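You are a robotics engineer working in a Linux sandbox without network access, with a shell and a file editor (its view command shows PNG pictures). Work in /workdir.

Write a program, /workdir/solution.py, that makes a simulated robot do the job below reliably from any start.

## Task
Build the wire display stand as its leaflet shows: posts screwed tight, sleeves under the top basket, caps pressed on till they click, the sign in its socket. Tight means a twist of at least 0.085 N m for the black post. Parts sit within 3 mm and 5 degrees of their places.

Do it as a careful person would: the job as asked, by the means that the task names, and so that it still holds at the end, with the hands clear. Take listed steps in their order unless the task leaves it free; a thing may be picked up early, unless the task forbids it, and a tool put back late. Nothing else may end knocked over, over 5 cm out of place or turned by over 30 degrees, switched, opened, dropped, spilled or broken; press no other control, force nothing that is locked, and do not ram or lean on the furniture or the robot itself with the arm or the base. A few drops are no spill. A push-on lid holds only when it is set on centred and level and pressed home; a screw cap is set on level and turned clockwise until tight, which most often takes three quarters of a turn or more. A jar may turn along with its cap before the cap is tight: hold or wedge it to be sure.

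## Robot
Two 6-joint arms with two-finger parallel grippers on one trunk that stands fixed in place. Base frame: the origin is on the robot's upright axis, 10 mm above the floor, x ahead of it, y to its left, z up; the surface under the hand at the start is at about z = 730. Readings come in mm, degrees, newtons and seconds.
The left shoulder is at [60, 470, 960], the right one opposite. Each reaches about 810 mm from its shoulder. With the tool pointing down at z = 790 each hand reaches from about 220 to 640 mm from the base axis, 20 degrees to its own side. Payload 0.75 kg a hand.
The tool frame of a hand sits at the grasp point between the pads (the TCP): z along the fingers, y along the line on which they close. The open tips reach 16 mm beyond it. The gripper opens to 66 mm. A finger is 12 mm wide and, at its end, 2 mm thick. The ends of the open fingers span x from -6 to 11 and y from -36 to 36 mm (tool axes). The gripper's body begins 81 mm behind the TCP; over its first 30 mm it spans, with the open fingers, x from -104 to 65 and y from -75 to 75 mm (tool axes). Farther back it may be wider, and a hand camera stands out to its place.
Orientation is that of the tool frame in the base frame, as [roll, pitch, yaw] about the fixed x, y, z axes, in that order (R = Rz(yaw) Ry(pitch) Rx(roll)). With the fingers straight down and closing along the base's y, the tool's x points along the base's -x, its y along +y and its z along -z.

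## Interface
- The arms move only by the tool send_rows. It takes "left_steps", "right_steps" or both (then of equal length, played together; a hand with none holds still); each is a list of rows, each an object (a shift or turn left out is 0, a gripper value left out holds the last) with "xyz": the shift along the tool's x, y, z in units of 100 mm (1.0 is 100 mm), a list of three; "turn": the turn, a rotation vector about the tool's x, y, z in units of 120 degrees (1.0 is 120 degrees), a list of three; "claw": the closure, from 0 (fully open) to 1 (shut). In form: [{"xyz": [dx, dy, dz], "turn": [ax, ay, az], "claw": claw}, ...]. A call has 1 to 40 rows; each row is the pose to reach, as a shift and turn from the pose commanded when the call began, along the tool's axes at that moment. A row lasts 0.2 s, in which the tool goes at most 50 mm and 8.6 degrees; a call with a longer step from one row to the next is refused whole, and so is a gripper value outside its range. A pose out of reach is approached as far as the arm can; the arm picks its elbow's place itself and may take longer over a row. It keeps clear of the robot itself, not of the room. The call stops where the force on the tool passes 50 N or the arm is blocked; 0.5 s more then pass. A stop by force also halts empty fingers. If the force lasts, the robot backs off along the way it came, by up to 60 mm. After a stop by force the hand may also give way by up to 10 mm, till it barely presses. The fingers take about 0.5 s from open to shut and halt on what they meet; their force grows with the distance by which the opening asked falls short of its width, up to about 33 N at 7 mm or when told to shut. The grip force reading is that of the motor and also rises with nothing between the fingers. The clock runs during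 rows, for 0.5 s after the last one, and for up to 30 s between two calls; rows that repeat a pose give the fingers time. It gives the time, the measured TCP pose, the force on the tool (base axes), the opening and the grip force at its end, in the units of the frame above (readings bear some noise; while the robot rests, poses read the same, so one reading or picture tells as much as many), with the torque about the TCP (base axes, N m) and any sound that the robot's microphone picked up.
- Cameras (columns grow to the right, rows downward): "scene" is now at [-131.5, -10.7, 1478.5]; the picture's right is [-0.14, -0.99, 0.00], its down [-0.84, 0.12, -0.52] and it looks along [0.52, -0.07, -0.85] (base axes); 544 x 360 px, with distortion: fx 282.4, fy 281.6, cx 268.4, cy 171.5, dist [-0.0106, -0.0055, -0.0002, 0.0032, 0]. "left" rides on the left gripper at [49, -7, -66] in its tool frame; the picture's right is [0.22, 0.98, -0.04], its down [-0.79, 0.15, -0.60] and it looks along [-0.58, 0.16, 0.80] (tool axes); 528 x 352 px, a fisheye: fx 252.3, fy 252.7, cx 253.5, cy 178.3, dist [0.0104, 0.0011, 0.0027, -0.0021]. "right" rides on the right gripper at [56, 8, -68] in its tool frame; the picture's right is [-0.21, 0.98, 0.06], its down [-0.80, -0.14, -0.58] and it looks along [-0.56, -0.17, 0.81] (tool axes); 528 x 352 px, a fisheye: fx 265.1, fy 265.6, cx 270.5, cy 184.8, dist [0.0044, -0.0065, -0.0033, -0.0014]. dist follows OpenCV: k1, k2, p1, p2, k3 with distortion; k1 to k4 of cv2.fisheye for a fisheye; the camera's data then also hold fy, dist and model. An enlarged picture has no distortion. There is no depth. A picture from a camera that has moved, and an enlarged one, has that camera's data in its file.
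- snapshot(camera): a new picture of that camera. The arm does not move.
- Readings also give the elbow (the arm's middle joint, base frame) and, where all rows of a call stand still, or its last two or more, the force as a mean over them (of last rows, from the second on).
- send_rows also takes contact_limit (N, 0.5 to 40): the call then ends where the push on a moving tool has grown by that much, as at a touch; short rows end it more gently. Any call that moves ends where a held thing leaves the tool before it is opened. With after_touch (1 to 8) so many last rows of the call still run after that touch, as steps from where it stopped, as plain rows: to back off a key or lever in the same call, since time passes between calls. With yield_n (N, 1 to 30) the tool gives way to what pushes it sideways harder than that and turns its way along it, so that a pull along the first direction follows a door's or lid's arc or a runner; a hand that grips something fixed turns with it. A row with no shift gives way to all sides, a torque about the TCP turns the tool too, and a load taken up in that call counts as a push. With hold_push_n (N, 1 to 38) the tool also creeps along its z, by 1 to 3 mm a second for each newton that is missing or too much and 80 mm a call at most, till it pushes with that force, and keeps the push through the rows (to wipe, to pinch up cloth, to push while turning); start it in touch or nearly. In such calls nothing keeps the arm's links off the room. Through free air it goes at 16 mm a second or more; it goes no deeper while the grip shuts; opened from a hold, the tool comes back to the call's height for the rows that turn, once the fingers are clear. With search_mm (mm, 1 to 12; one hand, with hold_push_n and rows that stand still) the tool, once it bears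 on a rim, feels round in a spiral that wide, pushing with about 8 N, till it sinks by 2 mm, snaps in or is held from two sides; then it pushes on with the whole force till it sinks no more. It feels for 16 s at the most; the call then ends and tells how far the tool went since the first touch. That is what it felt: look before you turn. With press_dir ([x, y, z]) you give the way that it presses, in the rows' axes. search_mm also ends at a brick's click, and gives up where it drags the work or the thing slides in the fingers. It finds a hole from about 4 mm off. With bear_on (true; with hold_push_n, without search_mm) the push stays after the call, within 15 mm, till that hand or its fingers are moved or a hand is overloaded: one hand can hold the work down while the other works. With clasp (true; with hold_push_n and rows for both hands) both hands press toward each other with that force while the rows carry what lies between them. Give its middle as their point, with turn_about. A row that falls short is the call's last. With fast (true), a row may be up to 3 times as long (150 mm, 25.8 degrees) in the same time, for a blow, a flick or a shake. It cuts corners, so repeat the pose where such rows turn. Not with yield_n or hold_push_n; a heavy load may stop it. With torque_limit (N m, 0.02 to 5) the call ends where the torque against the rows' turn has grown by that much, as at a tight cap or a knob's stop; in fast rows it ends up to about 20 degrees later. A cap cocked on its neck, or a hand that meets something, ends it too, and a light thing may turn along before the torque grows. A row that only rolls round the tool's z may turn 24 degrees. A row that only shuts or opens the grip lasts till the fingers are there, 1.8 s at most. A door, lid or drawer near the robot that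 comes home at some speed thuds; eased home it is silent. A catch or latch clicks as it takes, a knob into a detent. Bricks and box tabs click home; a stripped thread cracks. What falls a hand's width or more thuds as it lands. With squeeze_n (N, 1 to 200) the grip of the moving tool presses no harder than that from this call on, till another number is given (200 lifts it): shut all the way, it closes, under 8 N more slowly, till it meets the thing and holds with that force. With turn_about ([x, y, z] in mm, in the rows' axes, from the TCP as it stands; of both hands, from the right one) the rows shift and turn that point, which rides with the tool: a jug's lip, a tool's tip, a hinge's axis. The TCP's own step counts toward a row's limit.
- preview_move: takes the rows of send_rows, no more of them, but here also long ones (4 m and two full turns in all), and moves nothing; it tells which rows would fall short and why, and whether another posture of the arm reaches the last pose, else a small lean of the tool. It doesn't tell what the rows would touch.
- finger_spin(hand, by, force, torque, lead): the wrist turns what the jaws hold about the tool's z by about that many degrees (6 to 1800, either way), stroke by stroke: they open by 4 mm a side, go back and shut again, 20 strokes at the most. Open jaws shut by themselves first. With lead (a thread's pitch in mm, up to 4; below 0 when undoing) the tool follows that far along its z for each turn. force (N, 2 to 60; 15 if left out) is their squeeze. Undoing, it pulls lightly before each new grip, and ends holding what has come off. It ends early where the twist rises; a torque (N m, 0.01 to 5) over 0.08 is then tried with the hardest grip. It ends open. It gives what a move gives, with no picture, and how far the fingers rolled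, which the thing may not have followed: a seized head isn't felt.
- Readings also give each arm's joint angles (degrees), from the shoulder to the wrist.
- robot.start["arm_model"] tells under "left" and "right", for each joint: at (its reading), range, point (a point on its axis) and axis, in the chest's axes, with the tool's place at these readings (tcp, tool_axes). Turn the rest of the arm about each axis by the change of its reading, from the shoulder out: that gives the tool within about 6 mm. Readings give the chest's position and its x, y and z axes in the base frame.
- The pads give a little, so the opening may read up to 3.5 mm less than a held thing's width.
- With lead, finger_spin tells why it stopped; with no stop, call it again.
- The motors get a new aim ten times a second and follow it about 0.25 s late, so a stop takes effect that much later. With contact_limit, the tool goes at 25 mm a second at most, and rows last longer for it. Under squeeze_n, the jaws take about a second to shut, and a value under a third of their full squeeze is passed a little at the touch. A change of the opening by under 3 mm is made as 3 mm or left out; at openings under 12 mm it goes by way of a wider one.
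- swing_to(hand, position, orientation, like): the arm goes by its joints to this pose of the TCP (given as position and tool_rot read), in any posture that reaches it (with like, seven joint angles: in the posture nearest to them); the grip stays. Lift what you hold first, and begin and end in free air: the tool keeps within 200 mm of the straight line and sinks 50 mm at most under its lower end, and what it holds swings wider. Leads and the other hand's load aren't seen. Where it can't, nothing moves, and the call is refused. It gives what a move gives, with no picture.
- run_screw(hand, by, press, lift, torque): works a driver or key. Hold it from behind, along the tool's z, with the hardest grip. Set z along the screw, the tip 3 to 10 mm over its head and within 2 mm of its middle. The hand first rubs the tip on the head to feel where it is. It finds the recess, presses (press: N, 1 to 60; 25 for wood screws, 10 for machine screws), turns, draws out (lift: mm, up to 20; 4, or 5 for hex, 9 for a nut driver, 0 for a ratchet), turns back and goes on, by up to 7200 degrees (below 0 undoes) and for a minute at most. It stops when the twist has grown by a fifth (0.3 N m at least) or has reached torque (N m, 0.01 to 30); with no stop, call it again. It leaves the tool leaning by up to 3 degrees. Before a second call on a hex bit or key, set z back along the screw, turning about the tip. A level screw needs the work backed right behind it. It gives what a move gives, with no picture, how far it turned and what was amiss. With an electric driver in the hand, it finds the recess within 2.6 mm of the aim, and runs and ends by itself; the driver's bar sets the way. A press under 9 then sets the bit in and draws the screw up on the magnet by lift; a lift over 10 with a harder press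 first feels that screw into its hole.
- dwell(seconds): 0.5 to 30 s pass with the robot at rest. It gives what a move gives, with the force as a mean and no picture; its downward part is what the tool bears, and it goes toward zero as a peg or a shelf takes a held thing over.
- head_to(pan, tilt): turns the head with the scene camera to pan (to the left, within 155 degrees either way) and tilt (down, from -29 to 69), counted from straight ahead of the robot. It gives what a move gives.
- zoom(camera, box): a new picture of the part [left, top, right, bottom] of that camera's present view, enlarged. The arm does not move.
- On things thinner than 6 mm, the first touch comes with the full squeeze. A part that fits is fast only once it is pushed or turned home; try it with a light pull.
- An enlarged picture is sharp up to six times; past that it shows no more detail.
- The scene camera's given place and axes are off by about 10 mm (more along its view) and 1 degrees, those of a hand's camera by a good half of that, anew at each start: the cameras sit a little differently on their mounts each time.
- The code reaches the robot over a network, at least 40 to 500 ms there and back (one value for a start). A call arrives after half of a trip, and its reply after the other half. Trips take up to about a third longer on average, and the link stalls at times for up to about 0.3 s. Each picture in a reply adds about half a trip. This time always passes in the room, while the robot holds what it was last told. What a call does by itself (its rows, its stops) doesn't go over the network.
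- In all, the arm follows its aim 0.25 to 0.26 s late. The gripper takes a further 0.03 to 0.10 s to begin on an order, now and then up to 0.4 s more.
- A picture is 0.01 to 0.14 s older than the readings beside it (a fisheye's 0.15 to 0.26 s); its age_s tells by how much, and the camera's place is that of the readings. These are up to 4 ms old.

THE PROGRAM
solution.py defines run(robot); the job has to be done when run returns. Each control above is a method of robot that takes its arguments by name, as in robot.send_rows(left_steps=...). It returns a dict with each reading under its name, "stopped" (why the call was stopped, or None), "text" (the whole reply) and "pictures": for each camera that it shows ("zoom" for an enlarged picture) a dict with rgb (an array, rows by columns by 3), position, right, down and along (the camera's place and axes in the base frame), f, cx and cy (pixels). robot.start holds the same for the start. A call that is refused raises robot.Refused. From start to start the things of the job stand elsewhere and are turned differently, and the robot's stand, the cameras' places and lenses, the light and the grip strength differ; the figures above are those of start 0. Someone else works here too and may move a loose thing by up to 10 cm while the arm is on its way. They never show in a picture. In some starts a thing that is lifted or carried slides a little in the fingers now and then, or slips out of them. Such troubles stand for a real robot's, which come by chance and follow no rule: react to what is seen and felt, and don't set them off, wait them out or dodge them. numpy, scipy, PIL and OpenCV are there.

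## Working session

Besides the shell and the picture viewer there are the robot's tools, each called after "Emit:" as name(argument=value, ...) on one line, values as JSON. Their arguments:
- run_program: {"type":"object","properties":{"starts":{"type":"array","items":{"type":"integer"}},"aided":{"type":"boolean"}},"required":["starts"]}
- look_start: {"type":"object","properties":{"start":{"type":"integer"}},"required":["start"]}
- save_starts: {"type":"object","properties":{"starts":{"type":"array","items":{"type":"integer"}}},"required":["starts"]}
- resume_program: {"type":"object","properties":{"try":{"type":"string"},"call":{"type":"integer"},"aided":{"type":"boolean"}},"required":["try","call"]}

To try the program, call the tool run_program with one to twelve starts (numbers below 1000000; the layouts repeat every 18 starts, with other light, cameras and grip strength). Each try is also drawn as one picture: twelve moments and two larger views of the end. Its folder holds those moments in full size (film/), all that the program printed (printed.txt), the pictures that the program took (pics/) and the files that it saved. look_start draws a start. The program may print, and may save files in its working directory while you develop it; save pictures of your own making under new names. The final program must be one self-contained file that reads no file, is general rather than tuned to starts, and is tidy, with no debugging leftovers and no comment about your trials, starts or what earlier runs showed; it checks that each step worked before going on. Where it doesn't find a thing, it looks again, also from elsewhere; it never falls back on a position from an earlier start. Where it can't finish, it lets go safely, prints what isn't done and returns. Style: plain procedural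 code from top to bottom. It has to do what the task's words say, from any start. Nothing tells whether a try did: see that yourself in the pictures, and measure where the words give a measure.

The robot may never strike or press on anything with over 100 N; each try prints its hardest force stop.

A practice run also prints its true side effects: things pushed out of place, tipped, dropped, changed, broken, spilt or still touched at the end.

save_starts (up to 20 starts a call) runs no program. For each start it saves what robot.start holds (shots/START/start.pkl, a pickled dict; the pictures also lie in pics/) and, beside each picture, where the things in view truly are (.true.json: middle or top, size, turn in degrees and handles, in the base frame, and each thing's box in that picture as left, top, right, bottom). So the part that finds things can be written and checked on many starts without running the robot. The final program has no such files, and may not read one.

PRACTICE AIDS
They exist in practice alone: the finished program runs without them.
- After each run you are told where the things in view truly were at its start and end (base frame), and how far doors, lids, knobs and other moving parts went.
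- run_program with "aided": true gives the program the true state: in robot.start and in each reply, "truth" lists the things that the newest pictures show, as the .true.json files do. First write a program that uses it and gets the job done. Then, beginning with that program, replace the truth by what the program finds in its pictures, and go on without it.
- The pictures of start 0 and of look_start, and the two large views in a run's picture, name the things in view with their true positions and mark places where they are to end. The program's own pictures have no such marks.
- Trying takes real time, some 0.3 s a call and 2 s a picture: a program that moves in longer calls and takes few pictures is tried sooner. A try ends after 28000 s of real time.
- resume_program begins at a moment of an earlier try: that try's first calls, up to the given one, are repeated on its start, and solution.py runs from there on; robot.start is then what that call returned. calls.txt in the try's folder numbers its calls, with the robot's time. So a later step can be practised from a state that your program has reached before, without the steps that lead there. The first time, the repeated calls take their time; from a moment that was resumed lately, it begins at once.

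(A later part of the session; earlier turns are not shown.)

```bash
cd /workdir && cat src/plan.py
```

```text
# ---------------------------------------------------------------- planning how to take and set down things

OPENING = {"post": 34.0, "sleeve": 38.0, "cap": 35.0, "sign": 22.0, "base": 32.0, "basket": 18.0}
LIFT = {"post": 42.0, "sleeve": 26.0, "cap": 22.0, "sign": 30.0, "base": 34.0, "basket": 36.0}
GRASP_HEIGHT = {"post": POST_LENGTH - 13, "sleeve": 17.5, "cap": 11.0, "sign": SIGN_TOP - 13, "base": STUD_FOOT - 5.5, "basket": 21.7}
PAD_DEPTH = {"post": 6.0, "sleeve": 8.5, "cap": 10.5, "sign": 5.0, "base": 10.5, "basket": -1.0}
ENTRY = {"post": STUD_TOP - STUD_FOOT, "sleeve": POST_LENGTH - RING_TOP, "basket": POST_LENGTH - RING_TOP - FLANGE,
         "cap": 9.0, "sign": 17.8}
CORNER_ORDER = (0, 3, 1, 2)
LOOK_GAP = 18.0
RELAY_COST = 5.0
PASSING_COST = 3.0


def seat(job, kind, corner=0, base=None):
    """Where a part sits in the finished stand."""
    shelf = UP * (STUD_FOOT + RING_TOP + FLANGE)
    place = {"post": CORNERS[corner] + UP * STUD_FOOT, "sleeve": CORNERS[corner] + UP * (STUD_FOOT + RING_TOP),
             "cap": CORNERS[corner] + UP * (STUD_FOOT + POST_LENGTH - ENTRY["cap"]),
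             "basket": shelf, "sign": shelf + SOCKET - UP * ENTRY["sign"]}
    if kind == "sign" and job["basket"]["state"] == "fitted":
        base = job["basket"]["pose"] @ shift(-shelf * job["scale"])
    return (job["work"] if base is None else base) @ shift(place[kind] * job["scale"])


def later_obstacles(job, kind, ignore=(), corner=None):
    """What will stand in the way when a part of this kind goes on, but for the post at the given corner."""
    frames = [("base", job["work"])] + [("post", seat(job, "post", k)) for k in range(4) if k != corner and kind != "post"]
    if kind == "basket":
        frames += [("sleeve", seat(job, "sleeve", k)) for k in range(4)]
    else:
        frames.append(("basket", seat(job, "basket") if kind in ("cap", "sign") else job["work"] @ job["parking"]))
    if job["board shift"].any():
        frames.append(("sign", shift(-job["board shift"]) @ things_of(job, "sign")[0]["pose"]))
    gone = things_of(job, "base", "basket") + [thing for thing in job["things"] if kind != "post"
                                               and (thing["kind"] == "post" or thing["state"] == "fitted")]
    return obstacles(job, gone + list(ignore)) + [one for kind, frame in frames for one in thing_prisms(job, kind, frame)]


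def pads_of(kind):
    return np.array([2.5, 0.0, PAD_DEPTH[kind]])


def holds_of(job, kind):
    """The poses that a thing may have in the tool's frame, and how awkward each is."""
    if kind in ROUND:
        ways = grid((0,), (0,), (0,), np.arange(-60, 61, 4))
    elif kind == "sign":
        ways = grid((0, -19, 19, -38, 38), (0,), (0,), np.arange(-56, 57, 4))
    elif kind == "base":
        ways = np.vstack([grid((x,), (y,), np.arange(0, 360, 15), np.arange(-48, 49, 6)) for x, y, _ in CORNERS])
    else:
        ways = np.vstack([grid(xs, (y,), headings, np.arange(-52, 53, 4))
                          for xs, y, headings in (((-110, 110), 0, (90, 270)), ((0,), -60, (0, 180)))])
    x, _, heading, tilt = ways.T
    tools = pose(tool_rot(heading, tilt), np.insert(ways[:, :2], 2, GRASP_HEIGHT[kind], axis=1) * job["scale"])
    holds = shift(pads_of(kind)) @ inverse(tools)
    return holds, (kind == "sign") * (x / 25) ** 2 + (kind == "base") * np.maximum(holds[:, 0, 3] / 60 + 0.7, 0) ** 2


def twins_of(kind, step=5):
    """The turns that leave a thing as it was."""
    return pose(rot_z(np.arange(0, 360, step if kind in ROUND else 180 if kind == "sign" else 360)))


def posture_cost(q):
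    """How badly a posture suits fine work: a low shoulder, a stretched elbow, a straight wrist, a rolled forearm or hand."""
    return (np.maximum(q[..., 1] - 60, 0) ** 2 / 60 + np.maximum(45 - q[..., 2], 0) ** 2 / 300
            + np.maximum(30 - np.abs(q[..., 4]), 0) ** 2 / 150 + (q[..., 3] / 55) ** 2 + (q[..., 5] / 170) ** 2)


def stance_costs(job, hand, kind, frames, holds, lift, prisms, least_gap=2.5):
    """Cost of taking or leaving a thing at these poses in these holds; infinite where the arm cannot get there and up again."""
    tools = frames @ inverse(holds)
    costs = np.full(tools.shape[:-2], np.inf)
    tilt = 180 - tilt_of(tools)
    good = (tilt < 62) & (length(apply(tools, -HAND_LENGTH * UP) - SHOULDER[hand]) < length(UPPER_ARM) + FOREARM)
    q = joints_for(hand, np.stack([tools[good], shift(lift * UP) @ tools[good]], 1))
    reached = (np.ptp(q, axis=1).max(-1, initial=0) < 50) & (q[:, 0, 1] - job[hand]["errors"][1] < JOINT_HIGH[1] + 1)
    good[good], q = reached, q[reached]
    balls = arm_balls(hand, q, hand_balls(job, hand, OPENING[kind]))
    gap = ball_gaps(balls, [one for one in prisms if one[-1] > job["table"] + BOARD_TOP + 1]).min((1, 2), initial=100)
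    over_table = (balls[:, 0, :, 2] - balls[:, 0, :, 3] + np.where(balls[:, 0, :, 3] < 8, 100, -2)) - job["table"]
    gap = np.minimum(gap, over_table.min(-1, initial=100)) - least_gap
    spare = SHOULDER_STRENGTH - gravity_torques(hand, q[:, 0], WEIGHT[kind], np.broadcast_to(holds, tools.shape)[good][:, :3, 3])[:, 1]
    strain = 3 * np.maximum(1 - spare, 0) ** 2
    sight = np.insert(np.linspace(job[hand]["mount"][:3, 3], pads_of(kind), 10)[1:7], 3, 7.0, axis=1)
    strain += 1.5 * (ball_gaps(placed_balls(tools[good], sight), prisms).min(-1, initial=100) < 0)
    costs[good] = np.where(gap > 0, posture_cost(q).max(-1, initial=0) + strain + 60 / (np.abs(gap) + 4) ** 2, np.inf)
    return costs + (tilt / 45) ** 2 + (tilt / 48) ** 4


def lift_of(job, kind, frames):
    """How far a thing has to go straight up from these poses to be free."""
    height = np.min(frames[..., 2, 3]) - job["table"]
    if kind == "basket" and height > 25 and np.min(length(frames[..., :2, 3] - job["work"][:2, 3])) < 60:
        return (STUD_FOOT + POST_LENGTH) * job["scale"] + LOOK_GAP - height
    return ENTRY[kind] + LOOK_GAP if height > 45 else LIFT[kind]


def hold_costs(job, hand, kind, frames, prisms, step=5):
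    """For each twin of a thing at these poses and each hold on it, the cost of taking or leaving it there."""
    holds, awkward = holds_of(job, kind)
    if kind in ROUND and np.min(frames[..., 2, 3]) > job["table"] + 45:
        awkward = np.maximum(holds[:, 0, 2] + 0.25, 0) ** 2 * 6
    twins = frames[..., None, None, :, :] @ twins_of(kind, step)[:, None]
    return stance_costs(job, hand, kind, twins, holds, lift_of(job, kind, frames), prisms) + awkward


def least_costs(job, kind, frames, prisms, step=5):
    """For each hand and each hold, the least cost of taking or leaving a thing at these poses."""
    return np.array([hold_costs(job, hand, kind, frames, prisms, step).min(-2) for hand in HANDS])


def seat_costs(job, kind, corner=None):
    return least_costs(job, kind, seat(job, kind, corner or 0), later_obstacles(job, kind, (), corner))


def plan_passing(job, kind, giver, holds, onward, prisms):
    """For each of the giver's holds, the cost of handing a thing over in the air, and both tools' poses."""
    taker = OTHER[giver]
    onward = onward[HANDS.index(taker)]
    x, y, z, yaw = grid((270, 340, 410), (-80, 0, 80), (130, 240, 310), np.arange(0, 360, 15)).T
    frames = pose(rot_z(yaw), np.stack([x, y, z + job["table"]], -1))
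    frames = frames[ball_gaps(placed_balls(frames, thing_balls(job, kind)), prisms).min(-1) > 25]
    giving = stance_costs(job, giver, kind, frames[:, None], holds, LIFT[kind], prisms, 15.0)
    givers = placed_balls(inverse(holds), hand_balls(job, giver, OPENING[kind]))[:, :, None]
    best = [(np.inf, None, None)] * len(holds)
    for hold in np.flatnonzero(np.isfinite(onward))[::2]:
        for tool in twins_of(kind) @ inverse(holds_of(job, kind)[0][hold]):
            takers = np.vstack(placed_balls(shift(np.outer((-1, 0, 1), LIFT[kind] * UP)) @ tool, hand_balls(job, taker, OPENING[kind])))
            gap = (length(givers[..., :3] - takers[:, :3]) - givers[..., 3] - takers[:, 3]).min((1, 2))
            if gap.max() > 8:
                costs = giving + stance_costs(job, taker, kind, frames, inverse(tool), LIFT[kind], prisms, 15.0)[:, None]
                total = np.where(gap > 8, costs.min(0) / 2 + onward[hold] + PASSING_COST + 200 / gap ** 2, np.inf)
                best = [old if old[0] <= cost else (cost, frame @ inverse(given), frame @ tool)
                        for old, cost, frame, given in zip(best, total, frames[costs.argmin(0)], holds)]
    return best


def plan_fetch(job, thing, onward, prisms, may_pass=False):
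    """The cheapest way to get a thing in hand, given the onward cost of each hand and hold."""
    kind, plans = thing["kind"], []
    holds = holds_of(job, kind)[0]
    first = [hold_costs(job, hand, kind, thing["pose"], prisms) for hand in HANDS]
    for passing in range(1 + may_pass):
        for side, hand in enumerate(HANDS):
            costs = first[side] + onward[side]
            if passing and first[side].min() + 2 * PASSING_COST + onward[1 - side].min() < min(plan["cost"] for plan in plans):
                some = np.isfinite(first[side].min(0))
                costs[:, some] = first[side][:, some] + [way[0] for way in plan_passing(job, kind, hand, holds[some], onward, prisms)]
            twin, hold = np.unravel_index(np.argmin(costs + variety(job, costs.shape)), costs.shape)
            plans.append({"cost": costs.min(), "hand": hand, "hold": (side, hold),
                          "tool": thing["pose"] @ twins_of(kind)[twin] @ inverse(holds[hold])})
    return min(plans, key=lambda plan: plan["cost"])


def off_board(job, points):
    """How far points lie outside the outline of the board."""
    return (np.abs(apply(inverse(job["board"]["pose"]), points)[..., :2]) - job["board"]["boxes"][0][1]).max(-1)


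def table_spots(job, kind, places, prisms):
    """Poses (from x, y, yaw) in which a thing stands firm on the table, or a small one on the board, and the room round each."""
    frames = pose(rot_z(places[:, 2]), np.insert(places[:, :2], 2, job["table"], axis=1))
    if kind in ROUND:
        outside = off_board(job, frames[:, :3, 3])
        frames = (shift(np.outer(outside < 0, BOARD_TOP * UP)) @ frames)[(outside > 17) | (outside < -14)]
        prisms = [one for one in prisms if one[-1] > job["table"] + BOARD_TOP + 1]
    feet = apply(inverse(job["corner"]) @ frames, CORNERS * job["scale"] * (kind not in ROUND))
    room = ball_gaps(placed_balls(frames, thing_balls(job, kind)), [one for one in prisms if one[-1] > job["table"] + 1])
    return frames, np.minimum(room.min(-1), feet[..., :2].min((1, 2)) - 6)


def plan_relay(job, thing, onward, reserved=()):
    """The cheapest way to bring a small part to a spot on the table from where it can go on, at worst by way of another."""
    kind, onward = thing["kind"], np.minimum(onward, 3 * RELAY_COST)
    now, later = obstacles(job, [thing]), later_obstacles(job, kind, [thing])
    first = least_costs(job, kind, thing["pose"], now)
    spots, room = table_spots(job, kind, grid(np.arange(290, 700, 14), np.arange(-400, 460, 14), (0,)), now + later + list(reserved))
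    spots, costs = spots[room > 8], 250 / room[room > 8] ** 2
    crowded = np.maximum(40 - ball_gaps(np.insert(spots[:, :3, 3] + 130 * UP, 3, 60, axis=1), now + later), 0) / 30
    far = np.array([np.maximum(length(spots[:, :2, 3] - SHOULDER[hand][:2]) - 580, 0) ** 2 / 9000 for hand in HANDS])
    rough = costs + crowded + sum((far + np.minimum(leg.min(1), 50)[:, None]).min(0) for leg in (first, onward))
    order = np.argsort(rough - 0.5 * np.random.default_rng(0).gumbel(size=len(rough)))
    best = {"cost": np.inf}
    for some in np.array_split(order[:120], 4):
        if len(some) and best["cost"] > RELAY_COST + first.min():
            leaving = least_costs(job, kind, spots[some], later, 20) + onward[:, None]
            total = least_costs(job, kind, spots[some], now, 20) + (costs[some] + leaving.min((0, 2)))[:, None]
            plan = plan_fetch(job, thing, total.min(1), now)
            best = min(best, dict(plan, spot=spots[some[total.argmin(1)[plan["hold"]]]]), key=lambda plan: plan["cost"])
    return best


def plan_parking(job):
    """The cheapest way to lay the basket across the base, such that it can later be lifted out and set on the posts."""
    basket = job["basket"]
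    turn, y = grid((-90, 90), (0, -10, -20)).T
    parkings = pose(rot_z(turn), np.outer(y, [0, 1, 0]) + UP * (SHELF_HEIGHT + 23.5) * job["scale"])
    now, spots = obstacles(job, [basket]), job["base"]["pose"] @ parkings
    leaving = least_costs(job, "basket", job["work"] @ parkings, later_obstacles(job, "basket")) + seat_costs(job, "basket")[:, None]
    total = least_costs(job, "basket", spots, now) + leaving.min((0, 2))[:, None]
    plan = plan_fetch(job, basket, total.min(1), now)
    return dict(plan, spot=spots[total.argmin(1)[plan["hold"]]])


def tugged(job, frames, corners, ways):
    """The poses that the base passes when a corner is drawn along a way: it turns such that its feet slide least."""
    feet, turns, path = CORNERS * job["scale"], np.linspace(-0.6, 0.6, 61), [frames]
    step = ways / 12
    for _ in range(12):
        hitch = (path[-1] @ shift(feet[corners]))[:, :3, 3]
        swirl = np.radians(np.cross(UP, apply(path[-1], feet) - hitch[:, None]))
        turn = turns[length(unit(step)[:, None] + turns[:, None, None, None] * swirl).sum(-1).argmin(0)]
        path.append(pose(rot_z(turn * length(step)), hitch + step) @ shift(-hitch) @ path[-1])
    return np.stack(path, 1)


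def off_work_place(job, frames):
    return length(apply(frames, CORNERS) - apply(job["work"], CORNERS)).max(-1)


def base_walks(job, prisms, first_costs):
    """Ways to walk the base to its work place, corner by corner, the best first: cost, corners, and the poses of each go."""
    feet = CORNERS * job["scale"]
    balls = np.vstack([thing_balls(job, "base"), placed_balls(job["parking"], thing_balls(job, "basket"))])
    balls, prisms = balls[length(balls[:, :2]) > 90], [one for one in prisms if one[-1] > job["table"] + 1]
    walks, whole = [(0.0, [], [job["base"]["pose"][None]])], []
    for go in range(6):
        which, corner, share, aside = grid(range(len(walks)), range(4), (0.25, 0.4, 0.55, 0.7, 0.85, 1.0), (-24, -12, 0, 12, 24)).T
        which, corner = which.astype(int), corner.astype(int)
        starts = np.array([walk[2][-1][-1] for walk in walks])[which]
        hitch = (starts @ shift(feet[corner]))[:, :3, 3]
        ways = (rot_z(aside) @ (apply(job["work"], feet)[corner] - hitch)[..., None])[..., 0] * share[:, None] * [1, 1, 0]
        paths = tugged(job, starts, corner, ways)
        room = np.minimum(ball_gaps(placed_balls(paths[:, ::2], balls), prisms).min(-1),
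                          (apply(inverse(job["corner"]) @ paths[:, ::2], feet)[..., 0].min(-1) - 3) / 1.3)
        room = np.maximum(room[:, 1:] + np.maximum(5 - room[:, :1], 0), 1e-3).min(1)
        reach = np.min([length(hitch[:, :2] - SHOULDER[hand][:2]) for hand in HANDS], axis=0)
        costs = (np.array([walk[0] for walk in walks])[which] + 1 + 0.6 * bool(go) + ((3 + length(ways) / 12) / room) ** 2
                 + (wrap(yaw_of(paths[:, -1]) - yaw_of(starts)) / 40) ** 2
                 + (np.maximum(reach - 560, 0) ** 2 / 3000 if go else first_costs[corner]))
        missing = off_work_place(job, paths[:, -1])
        order = np.argsort(costs + np.sqrt(missing) / 3)
        order = order[np.sort(np.unique(((which * 4 + corner) * 100 + share * 20)[order], return_index=True)[1])]
        longer = [(costs[k], walks[which[k]][1] + [corner[k]], walks[which[k]][2] + [paths[k]]) for k in order[:24]]
        whole += [(cost + (missing[k] / 5) ** 2, corners, goes[1:]) for (cost, corners, goes), k in zip(longer, order)]
        walks = [walk for walk in longer if walk[0] + 1 < min(one[0] for one in whole)][:16]
        if not walks:
            break
    return sorted(whole, key=lambda walk: walk[0])


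def plan_slide(job, prisms):
    """The next go of the base's walk, with the basket on it: the hand, its hold and the path; and the poses of the whole walk."""
    start = job["base"]["pose"]
    holds, awkward = holds_of(job, "base")
    first = least_costs(job, "base", start, prisms + thing_prisms(job, "basket", start @ job["parking"])).reshape(2, 4, -1)
    plans = []
    for cost, corners, goes in base_walks(job, prisms, first.min((0, 2)) / 2)[:12]:
        for hand, costs in zip(HANDS, first[:, corners[0]]):
            some = corners[0] * len(costs) + np.argsort(costs)[:80]
            later = [stance_costs(job, hand, "base", frame, holds[some], LIFT["base"], prisms + thing_prisms(job, "basket", frame @ job["parking"]))
                     for frame in goes[0][3::3]]
            along = inverse(start @ inverse(holds[some]))[:, 1, :3] @ unit(pose_gap(goes[0][-1], start, CORNERS[corners[0]])[:3])
            total = cost + (np.sort(costs)[:80] + np.max(later, axis=0) + awkward[some]) / 2 - 0.5 * along ** 2
            hold = holds[some[np.argmin(total + variety(job, len(total)))]]
            plans.append({"cost": total.min(), "hand": hand, "tool": start @ inverse(hold), "path": goes[0], "walk": np.vstack(goes)})
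    plan = min(plans, key=lambda plan: plan["cost"])
    return plan if plan["cost"] < 80 else dict(plan, cost=np.inf)


def upright_over(hand, frames):
    """The tool's pose with the fingers pointing down the z axis of these frames, at their origin."""
    return frames @ pose(tool_rot(bearing(hand, frames[..., :3, 3]) - yaw_of(frames), 0.0))


def upright_costs(job, base):
    """For each hand and each corner, the cost of standing upright over the post."""
    tops = np.stack([seat(job, "cap", corner, base) @ shift(28 * UP) for corner in range(4)])
    return np.nan_to_num([posture_cost(joints_for(hand, upright_over(hand, tops))) for hand in HANDS], nan=np.inf)


def choose_work_place(job):
    """Settle on the pose for the base at which all the parts are best put on. Tells whether there is one."""
    sign = things_of(job, "sign")[0]
    fixed = obstacles(job, things_of(job, "base", "basket", "sleeve", "cap"))
    frames, room = table_spots(job, "base", grid(np.arange(330, 520, 6), np.arange(-280, 260, 6), np.arange(-115, -64, 5)), fixed)
    frames, room = frames[room > 6], room[room > 6]
    costs = upright_costs(job, frames).min(0).sum(0) + ((yaw_of(frames) + 90) / 25) ** 2 + 150 / room ** 2
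    from_left = length(apply(frames, CORNERS * job["scale"])[..., :2] - SHOULDER["left"][:2])
    costs += np.sum(np.maximum(from_left - 640, 0) ** 2, axis=1) / 5000 + (frames[:, 1, 3] / 110) ** 2
    for part in things_of(job, "sleeve", "cap"):
        costs += 0.4 * np.all(np.abs(apply(inverse(frames), part["pose"][:3, 3])[:, :2]) < [135, 85], axis=1)
    choices = [(np.inf, None, None)]
    while costs.min(initial=np.inf) + 9 < min(choice[0] for choice in choices) and len(choices) < 30:
        job["work"], cost = frames[costs.argmin()], costs.min()
        costs[length(apply(frames, CORNERS) - apply(job["work"], CORNERS)).max(-1) < 16] = np.inf
        onward = seat_costs(job, "sign")
        cost += min(plan_fetch(job, sign, onward, later_obstacles(job, "sign", job["things"]))["cost"], onward.min() + 10 * PASSING_COST)
        if cost + 9 < min(choice[0] for choice in choices):
            parking = plan_parking(job)
            job["parking"] = inverse(job["base"]["pose"]) @ parking["spot"]
            choices.append((cost + parking["cost"] / 4 + plan_slide(job, fixed)["cost"], job["work"], job["parking"]))
    cost, job["work"], job["parking"] = min(choices, key=lambda choice: choice[0])
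    return cost < np.inf


def pairings(job, kind):
    """Share out the loose parts of a kind among the free corners: part, corner, and the cost of carrying it straight there."""
    parts, taken = in_state(things_of(job, kind), "loose"), [part["corner"] for part in in_state(things_of(job, kind), "fitted")]
    corners = [corner for corner in CORNER_ORDER if corner not in taken]
    if len(parts) < len(corners):
        raise Trouble("a %s is missing" % kind)
    first = [least_costs(job, kind, part["pose"], later_obstacles(job, kind, [part])) for part in parts]
    onward = [seat_costs(job, kind, corner) for corner in corners]
    costs = np.reshape([np.min(one + other) for one in first for other in onward], (len(parts), len(corners)))
    return [(parts[i], corners[j], costs[i, j]) for i, j in zip(*linear_sum_assignment(np.minimum(costs, 2 * RELAY_COST)))]
```

```bash
cd /workdir && sed -n 330,660p src/skills.py
```

```text
    costs = np.array([hold_costs(job, hand, kind, thing["pose"], obstacles(job, [thing]))
                      + hold_costs(job, hand, kind, shift(way) @ thing["pose"], obstacles(job, things_of(job, kind)))
                      - 12 * (tools[..., :3, 1] @ unit(way)) ** 2 for hand in HANDS])
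    if costs.min() == np.inf:
        raise Trouble("no hand can push the %s aside" % kind)
    side, twin, hold = np.unravel_index(costs.argmin(), costs.shape)
    hand = HANDS[side]
    take_hold(job, hand, thing, tools[twin, hold])
    job[hand]["load"], thing["state"] = None, "loose"
    start = true_tool(job, hand)
    glide(job, hand, shift(way + UP) @ start, 3.0, learn=False)
    settle(job, hand, shift(way + UP) @ start, within=2.5, height=3.0, tries=2)
    went = pose_gap(true_tool(job, hand), start)[:3] * [1, 1, 0]
    thing["pose"] = shift(went) @ thing["pose"]
    set_grip(job, hand, OPENING[kind])
    rise(job, hand, LIFT[kind])
    return went


# ---------------------------------------------------------------- putting parts on the stand

PROBE = {"post": 6.0, "sleeve": 6.0, "cap": 5.0, "basket": 8.0, "sign": 5.0}
SEARCH_STEP = {"post": 0.7, "sleeve": 0.55, "cap": 0.5, "basket": 1.0, "sign": 0.3}
LEVER = {"basket": 1.5, "sign": 0.15}
SIGN_PLAY = doubt_of((3.5, 1.0, 1.0), (1.0, 0.7, 2.0), shift(-9 * UP))
MOST_OVERHANG = 2.8
SHOULDER_DOWN = np.eye(6)[1]
LOOSE_HOLD = 21.0
PROOF_TWIST = 0.095     # N m that a post has to stand; 0.085 are asked


def watch(job, hand, thing, target, drop):
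    """Bring a hand's camera to see the other hand's work from the side, clear of its way down. Tells whether it found a place."""
    set_grip(job, hand, FULL_OPENING)
    distances = (260, 300, 340) if thing["kind"] == "basket" else (130, 160, 200, 250, 300)
    q, cameras = viewpoints(job, hand, target, distances, (-60, -30, 0, 30, 60), 18.0, job["things"])
    clear = gap_to_other_arm(job, hand, q, hand_balls(job, hand), drop) > 15
    if not clear.any():
        return False
    q, cameras, worker = q[clear], cameras[clear], OTHER[hand]
    sight = np.linspace(target + 22 * unit(cameras - target), cameras, 24, axis=1)
    balls = placed_balls(true_tool(job, worker), hand_balls(job, worker, job[worker]["width"]))
    blocked = np.minimum((length(sight[:, :, None] - balls[:, :3]) - balls[:, 3]).min((1, 2)),
                         ball_gaps(np.insert(sight[:, 2:], 3, 0.0, axis=-1), obstacles(job)).min(-1))
    ways = unit(cameras - target)
    own_way = unit(apply(true_tool(job, worker) @ job[worker]["mount"], ORIGIN) - target)
    cost = (length(cameras - target) / 80 + np.maximum(14 - blocked, 0) / 4 + 2 * (ways @ own_way) ** 2
            + 6 * (ways[:, 2] - 0.6) ** 2 + posture_cost(q) / 4 + askance_cost(cameras, [thing]))
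    travel(job, hand, q[np.argmin(cost + variety(job, len(q)))])
    return True


def insert(job, hand, corner=0):
    """Lower the load onto its seat: at each rim line it up by sight, feel whether it sinks, and try close by till it does."""
    thing = job[hand]["load"]
    kind, thing["corner"] = thing["kind"], corner
    base, job["heard"] = job["basket" if kind == "sign" else "base"], ""
    rims = np.array([ENTRY[kind]] + [SLEEVE_TOP - FLANGE] * (kind == "basket")) * job["scale"]
    park(job, OTHER[hand])
    look(job, [hand], [thing], outer_points(job, carried(job, hand)))
    prisms = obstacles(job) if kind == "post" else later_obstacles(job, kind, (), corner if kind in ROUND else None)
    check_grip(job, hand)
    place = inverse(base["pose"]) @ stance_for(job, hand, seat(job, kind, corner), rims[0] + LOOK_GAP, prisms)

    def tool_at(height, aside=(0, 0)):
        return base["pose"] @ shift([*aside, height]) @ place @ inverse(thing["held"])

    def offset():
        return apply(inverse(base["pose"]) @ true_tool(job, hand) @ thing["held"], ORIGIN) - place[:3, 3]

    def see(hands, load_too=True):
        size = {"basket": (120, 70, 25), "sign": (45, 10, 40), "post": (25, 25, 60)}.get(kind, (18, 18, 45))
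        seen = look(job, hands, [thing, base], around(base["pose"] @ place @ shift(rims[0] * UP), *size))
        if not seen[1] or (load_too and not seen[0]):
            raise Trouble("the %s or the stand is not to be seen where it should be" % kind)

    def sinks(rim, aside):
        check_grip(job, hand)
        see(eyes)
        mouth = thing["held"][:3, 3]
        glide(job, hand, tool_at(rim + 3.5, aside), 3.0, mouth)
        if kind not in ROUND:
            see(eyes)
        settle(job, hand, tool_at(rim + 3, aside), mouth, 0.7 * SEARCH_STEP[kind], 1.2, 8, LEVER.get(kind, 0.0))
        before = offset() - rim * UP  #dev
        nudge(job, hand, pose_gap(tool_at(rim - PROBE[kind], aside), true_tool(job, hand), mouth), mouth, LEVER.get(kind, 0.0), False, 4)
        note(job, "probe", kind, attempt, before, offset() - rim * UP, job[hand]["force"])  #dev
        if offset()[2] < rim - 0.5 * PROBE[kind]:
            see(eyes)
            note(job, "seen", offset() - rim * UP, pose_gap(thing["pose"], base["pose"] @ place)[3:])  #dev
        return offset()[2] < rim - 0.5 * PROBE[kind] and length(offset()[:2]) < 5

    come_above(job, hand, tool_at(rims[0]), LOOK_GAP)
    eyes = [hand] + [OTHER[hand]] * watch(job, OTHER[hand], carried(job, hand), apply(base["pose"] @ place, rims[0] * UP), offset()[2])
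    unsettle(base, (0.2, 0.2, 0.7), (2, 2, 1))
    see(eyes, False)
    glide(job, hand, tool_at(rims[0] + LOOK_GAP - 3), 3.0)
    for rim in rims:
        for attempt in range(16):
            aside = SEARCH_STEP[kind] * np.sqrt(max(attempt - 1, 0) * (1 + job["attempt"] % 2)) * rot_z(137.5 * attempt)[:2, 0]
            aside[1] *= 1 + attempt / 6 * (kind == "sign")
            if sinks(rim, aside):
                break
            glide(job, hand, shift((rim + 10 - offset()[2]) * UP) @ true_tool(job, hand), 4.0, learn=False)
        else:
            raise Trouble("the %s does not go onto its seat" % kind)
    if kind not in ("post", "cap"):
        glide(job, hand, tool_at(rim - 18 if kind == "sleeve" else -1, aside), 2.5, thing["held"][:3, 3], learn=False)
        note(job, "down", offset(), job[hand]["force"])  #dev
    if kind == "sign" and len(eyes) > 1:
        unsettle(thing, 0.0, (0, 4, 0))
        see(eyes[1:])
        note(job, "witness", offset())  #dev
        if abs(offset()[1]) > 4:
            rise(job, hand, LIFT[kind])
            raise Trouble("the sign has gone down beside its socket")
    let_go(job, hand, "placed")
    thing["pose"] = base["pose"] @ place if kind == "sleeve" else thing["pose"]
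    rise(job, hand, rims[0] + 10 if kind == "basket" else LIFT[kind])
    thing["doubt"] = SIGN_PLAY if kind == "sign" else doubt_of(1.5, (1.0, 1.0, 2.0))
    unsettle(base, (0.1, 0.1, 0.5), (1.5, 1.5, 0.5))
    see(eyes)
    note(job, "placed", kind, seat_error(job, thing))  #dev


def seat_error(job, thing):
    """How far a part stands beside and above its seat, and how far it leans."""
    frame = inverse(seat(job, thing["kind"], thing["corner"])) @ thing["pose"]
    return np.array([length(frame[:2, 3]), frame[2, 3], tilt_of(frame)])


def sits_right(job, thing, proud=0.0):
    """Whether a part is seen on its seat, with some more play for one that is not yet home."""
    beside, above, lean = seat_error(job, thing)
    return beside < 3.0 + proud / 3 and -4.0 < above < 3.0 + proud and lean < 4.0 + proud


def nearer_hand(job, thing):
    """The empty hand whose shoulder is nearer to a thing; the other one is drawn back."""
    hand = min(HANDS, key=lambda hand: (bool(job[hand]["load"]), length(thing["pose"][:3, 3] - SHOULDER[hand])))
    park(job, OTHER[hand])
    return hand


def is_on_seat(job, thing, proud=0.0):
    """Whether a part sits right; where the last look says no, closer ones from other sides decide."""
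    cameras, seen = [], False
    while not sits_right(job, thing, proud) and len(cameras) < 3:
        unsettle(thing, 1.0, 2.0)
        unsettle(job["base"], (0.2, 0.2, 0.7), (2, 2, 1))
        seen |= inspect(job, nearer_hand(job, thing), [thing, job["base"]], cameras)
        note(job, "second look", thing["kind"], seen, seat_error(job, thing))  #dev
    if cameras and not seen:
        raise Trouble("the %s is not to be seen on its seat" % thing["kind"])
    return sits_right(job, thing, proud)


def roll(job, hand, degrees, step, **options):
    """Turn the hand about its fingers, clockwise as it looks. Tells whether it went all the way."""
    turns = np.linspace(0, SIDE[hand] * degrees, 1 + int(np.ceil(abs(degrees) / step + 1e-9)))[1:]
    return play(job, hand, job[hand]["aim"] + np.outer(turns, np.eye(6)[5]), **options)


def steady(job, hand, post):
    """Set a hand's fingers loosely round another corner, so that the stand cannot turn with the post. Tells whether it got there."""
    top = apply(post["pose"], UP * POST_LENGTH * job["scale"])
    forearm = arm_balls(OTHER[hand], true_joints(job, OTHER[hand]), np.zeros((0, 4)))
    swept = [prism(top, 0, (0, 0), radius, top[2] + bottom, top[2] + 220) for radius, bottom in ((100, 25), (140, 55))]
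    swept += [prism(ball, 0, (0, 0), 60, ball[2] - 120, ball[2] + 60) for ball in forearm]
    posts, choices = in_state(things_of(job, "post"), "fitted"), []
    for thing in [job["base"]] + posts:
        kind = thing["kind"]
        tools = thing["pose"] @ twins_of(kind)[:, None] @ inverse(holds_of(job, kind)[0])
        spots = apply(tools, pads_of(kind))[..., :2]
        askew = np.sum(tools[..., :2, 1] * unit(spots - top[:2]), axis=-1)
        costs = hold_costs(job, hand, kind, thing["pose"], obstacles(job, [thing]) + swept) + 20 * askew ** 2
        costs[np.abs(askew) > 0.6] = np.inf
        for part in [post] + posts * (kind == "base"):
            costs[length(spots - part["pose"][:2, 3]) < 30] = np.inf
        choices.append((costs.min(), tools.reshape(-1, 4, 4)[np.argmin(costs + variety(job, costs.shape))]))
    cost, tool = min(choices, key=lambda choice: choice[0])
    note(job, "steady", hand, [choice[0] for choice in choices], 180 - tilt_of(tool), length(tool[:2, 3] - top[:2]))  #dev
    if cost > 30 or job["attempt"] > 2:
        return False
    set_grip(job, hand, OPENING["base"])
    unsettle(job["base"], (0.5, 0.5, 1.0), (3, 3, 1.5))
    close_in(job, hand, job["base"], tool, LIFT["base"])
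    set_grip(job, hand, LOOSE_HOLD)
    return True


def screw_in(job, post):
    """Turn a post down its stud, stroke by stroke, till it takes well over the twist that is asked."""
    base, pads = job["base"], UP * PAD_DEPTH["post"]
    across = np.array([SHOULDER[hand][1] * pose_gap(post["pose"], base["pose"])[1] < 0 for hand in HANDS])
    costs = upright_costs(job, base["pose"])[:, post["corner"]] + 1.5 * across
    hand = HANDS[costs.argmin()] if costs.min() < np.inf else nearer_hand(job, post)

    def grasp():
        return upright_over(hand, seat(job, "post", post["corner"]) @ shift(UP * (GRASP_HEIGHT["post"] * job["scale"] + 2))) @ shift(-pads)

    park(job, OTHER[hand])
    set_grip(job, hand, 30.0)
    come_above(job, hand, grasp(), 30.0)
    steadied, down = steady(job, OTHER[hand], post), False
    enough, tugs = (0.17, 5) if steadied else (0.125, 3)
    unsettle(base, (0.2, 0.2, 0.7), (2, 2, 1))
    for stroke in range(12):
        unsettle(base, (0.1, 0.1, 1.0), (1.5, 1.5, 0.7), post["pose"])
        if not look(job, [hand], [base], outer_points(job, base))[0] and not stroke:
            raise Trouble("the stand is not where it was")
        if not stroke:
            settle(job, hand, shift(27 * UP) @ grasp(), pads, 2.5, 5.0)
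            slide_to(job, hand, grasp(), 4.0)
        roll(job, hand, (-25 if down else -138) - SIDE[hand] * job[hand]["q"][5], 22.0)
        gap = settle(job, hand, pose(true_tool(job, hand)[:3, :3], grasp()[:3, 3]), within=1.0, height=2.0)
        if length(gap) > 6 or not 0.7 < set_grip(job, hand, 0.0) / THICKNESS["post"] / job["scale"] < 1.15:
            raise Trouble("the post is not between the fingers")
        play(job, hand, [command_for(job, hand, true_joints(job, hand), 0.8 * SHOULDER_DOWN)])
        free = roll(job, hand, 50, 2.5, torque_limit=PROOF_TWIST) if down else roll(job, hand, 270, 6.9, torque_limit=0.08)
        twists = [job[hand]["torque"][2]]
        while not free and len(twists) <= tugs and min(twists[-2:]) < enough:
            roll(job, hand, 2.5, 1.0)
            twists.append(job[hand]["torque"][2])
        note(job, "stroke", stroke, gap, free, job[hand]["q"][5], np.array(twists), pose_gap(grasp(), true_tool(job, hand))[:3])  #dev
        set_grip(job, hand, 28.0)
        if not free and (down or min(twists[-2:]) >= enough):
            break
        down = not free
    else:
        raise Trouble("the post does not get tight")
    if steadied:
        set_grip(job, OTHER[hand], OPENING["base"])
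        rise(job, OTHER[hand], LIFT["base"])
    rise(job, hand, 30.0)
    unsettle(base, (0.1, 0.1, 2.5), (1.5, 1.5, 0.5), post["pose"])
    post.update(pose=seat(job, "post", post["corner"]) @ shift(UP), doubt=doubt_of(0.5, (1.5, 1.5, 2.0)))
    roll(job, hand, -SIDE[hand] * job[hand]["q"][5] + 0.1, 22.0)
    look(job, [hand], [post, base], around(post["pose"] @ shift(45 * UP), 30, 30, 100))
    note(job, "screwed", seat_error(job, post))  #dev


def press_home(job, cap):
    """Press a cap with the shut fingertips, harder and harder, till it clicks."""
    hand, base = nearer_hand(job, cap), job["base"]
    leans = np.arange(0.0, 25, 4)
    stances = leaned(hand, upright_over(hand, shift(cap["pose"][:3, 3] + 40 * UP)), leans)
    lean = leans[np.argmin(np.nan_to_num(posture_cost(joints_for(hand, stances)), nan=99.0) + (leans / 14) ** 2)]
    tips = np.array([min(2.5 + lean / 2, 6.0), 0.0, 16.0])

    def tool_at(gap):
        upright = pose(base["pose"][:3, :3], apply(cap["pose"], UP * (CAP_TOP * job["scale"] + gap)))
        return leaned(hand, upright_over(hand, upright), lean) @ shift(-tips)

    set_grip(job, hand, OPENING["cap"])
    come_above(job, hand, tool_at(0), 14.0)
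    unsettle(base, (0.1, 0.1, 0.5), (1.5, 1.5, 1.0))
    unsettle(cap, 0.5, 1.2)
    if not look(job, [hand], [cap, base], around(cap["pose"], 35, 35, 35))[0]:
        raise Trouble("the cap is not on its post")
    set_grip(job, hand, 0.0)
    slide_to(job, hand, tool_at(4), 3.0)
    settle(job, hand, tool_at(3), tips, 1.0)
    glide(job, hand, tool_at(-1), 1.5, tips, learn=False)
    touch, q = job[hand]["aim"], true_joints(job, hand)
    for force in (10, 16, 22, 28, 34, 40, 46, 52):
        job[hand]["push"] = force
        done = play(job, hand, np.linspace(job[hand]["aim"], command_for(job, hand, q, SHOULDER_DOWN), 4)[1:])
        clicked = "snap" in job["heard"] or "click" in job["heard"]
        note(job, "press", force, pose_gap(true_tool(job, hand), tool_at(0), tips)[:3], job[hand]["force"], clicked)  #dev
        if clicked or not done:
            break
    job[hand]["push"] = 0.0
    play(job, hand, np.linspace(job[hand]["aim"], touch, 6)[1:])
    rise(job, hand, 25.0)
    set_grip(job, hand, OPENING["cap"])
    cap.update(pose=seat(job, "cap", cap["corner"]) @ shift(UP), doubt=doubt_of(1.0, (1.5, 1.5, 3.0)))
    if not look(job, [hand], [cap, base], around(cap["pose"], 35, 35, 35))[0]:
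        raise Trouble("the cap is not on its post")
    note(job, "pressed", seat_error(job, cap))  #dev
    if not clicked and job["attempt"] < 3:
        raise Trouble("the cap does not click")
    if not clicked:
        job["unsure"].append("a cap was pressed as hard as the arm can, but no click was heard")


def overhang(job, sign):
    """How far the sign's top edge stands off its place, across the socket."""
    return abs(apply(inverse(seat(job, "sign")) @ sign["pose"], UP * SIGN_TOP * job["scale"])[1])


def set_upright(job, sign):
    """Tip a sign that leans in its socket's play back between the fingers."""
    def see():
        sign["doubt"] = SIGN_PLAY
        unsettle(job["basket"], (0.1, 0.1, 0.5), (1.5, 1.5, 0.5))
        if not look(job, eyes, [sign, job["basket"]], around(sign["pose"] @ shift(30 * UP), 60, 10, 45))[1]:
            raise Trouble("the stand is not where it was")

    costs = np.array([hold_costs(job, hand, "sign", seat(job, "sign"), obstacles(job, [sign])) for hand in HANDS])
    if costs.min() == np.inf:
        raise Trouble("no hand can reach the sign")
    side, twin, hold = np.unravel_index(costs.argmin(), costs.shape)
    hand, grasp = HANDS[side], twins_of("sign")[twin] @ inverse(holds_of(job, "sign")[0][hold])
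    park(job, OTHER[hand])
    set_grip(job, hand, 36.0)
    come_above(job, hand, seat(job, "sign") @ grasp, LIFT["sign"])
    eyes = [hand] + [OTHER[hand]] * watch(job, OTHER[hand], sign, apply(sign["pose"], 30 * UP), LIFT["sign"] + 30)
    see()
    for opening in (5.0, 0.0, 5.0, 0.0):
        slide_to(job, hand, seat(job, "sign") @ grasp, 4.0)
        settle(job, hand, seat(job, "sign") @ grasp, pads_of("sign"), 0.5, 3.0, lever=LEVER["sign"])
        set_grip(job, hand, opening)
        set_grip(job, hand, 36.0)
        rise(job, hand, LIFT["sign"])
        see()
        note(job, "overhang", overhang(job, sign))  #dev
        if overhang(job, sign) < MOST_OVERHANG:
            return
    raise Trouble("the sign leans in its socket")
```

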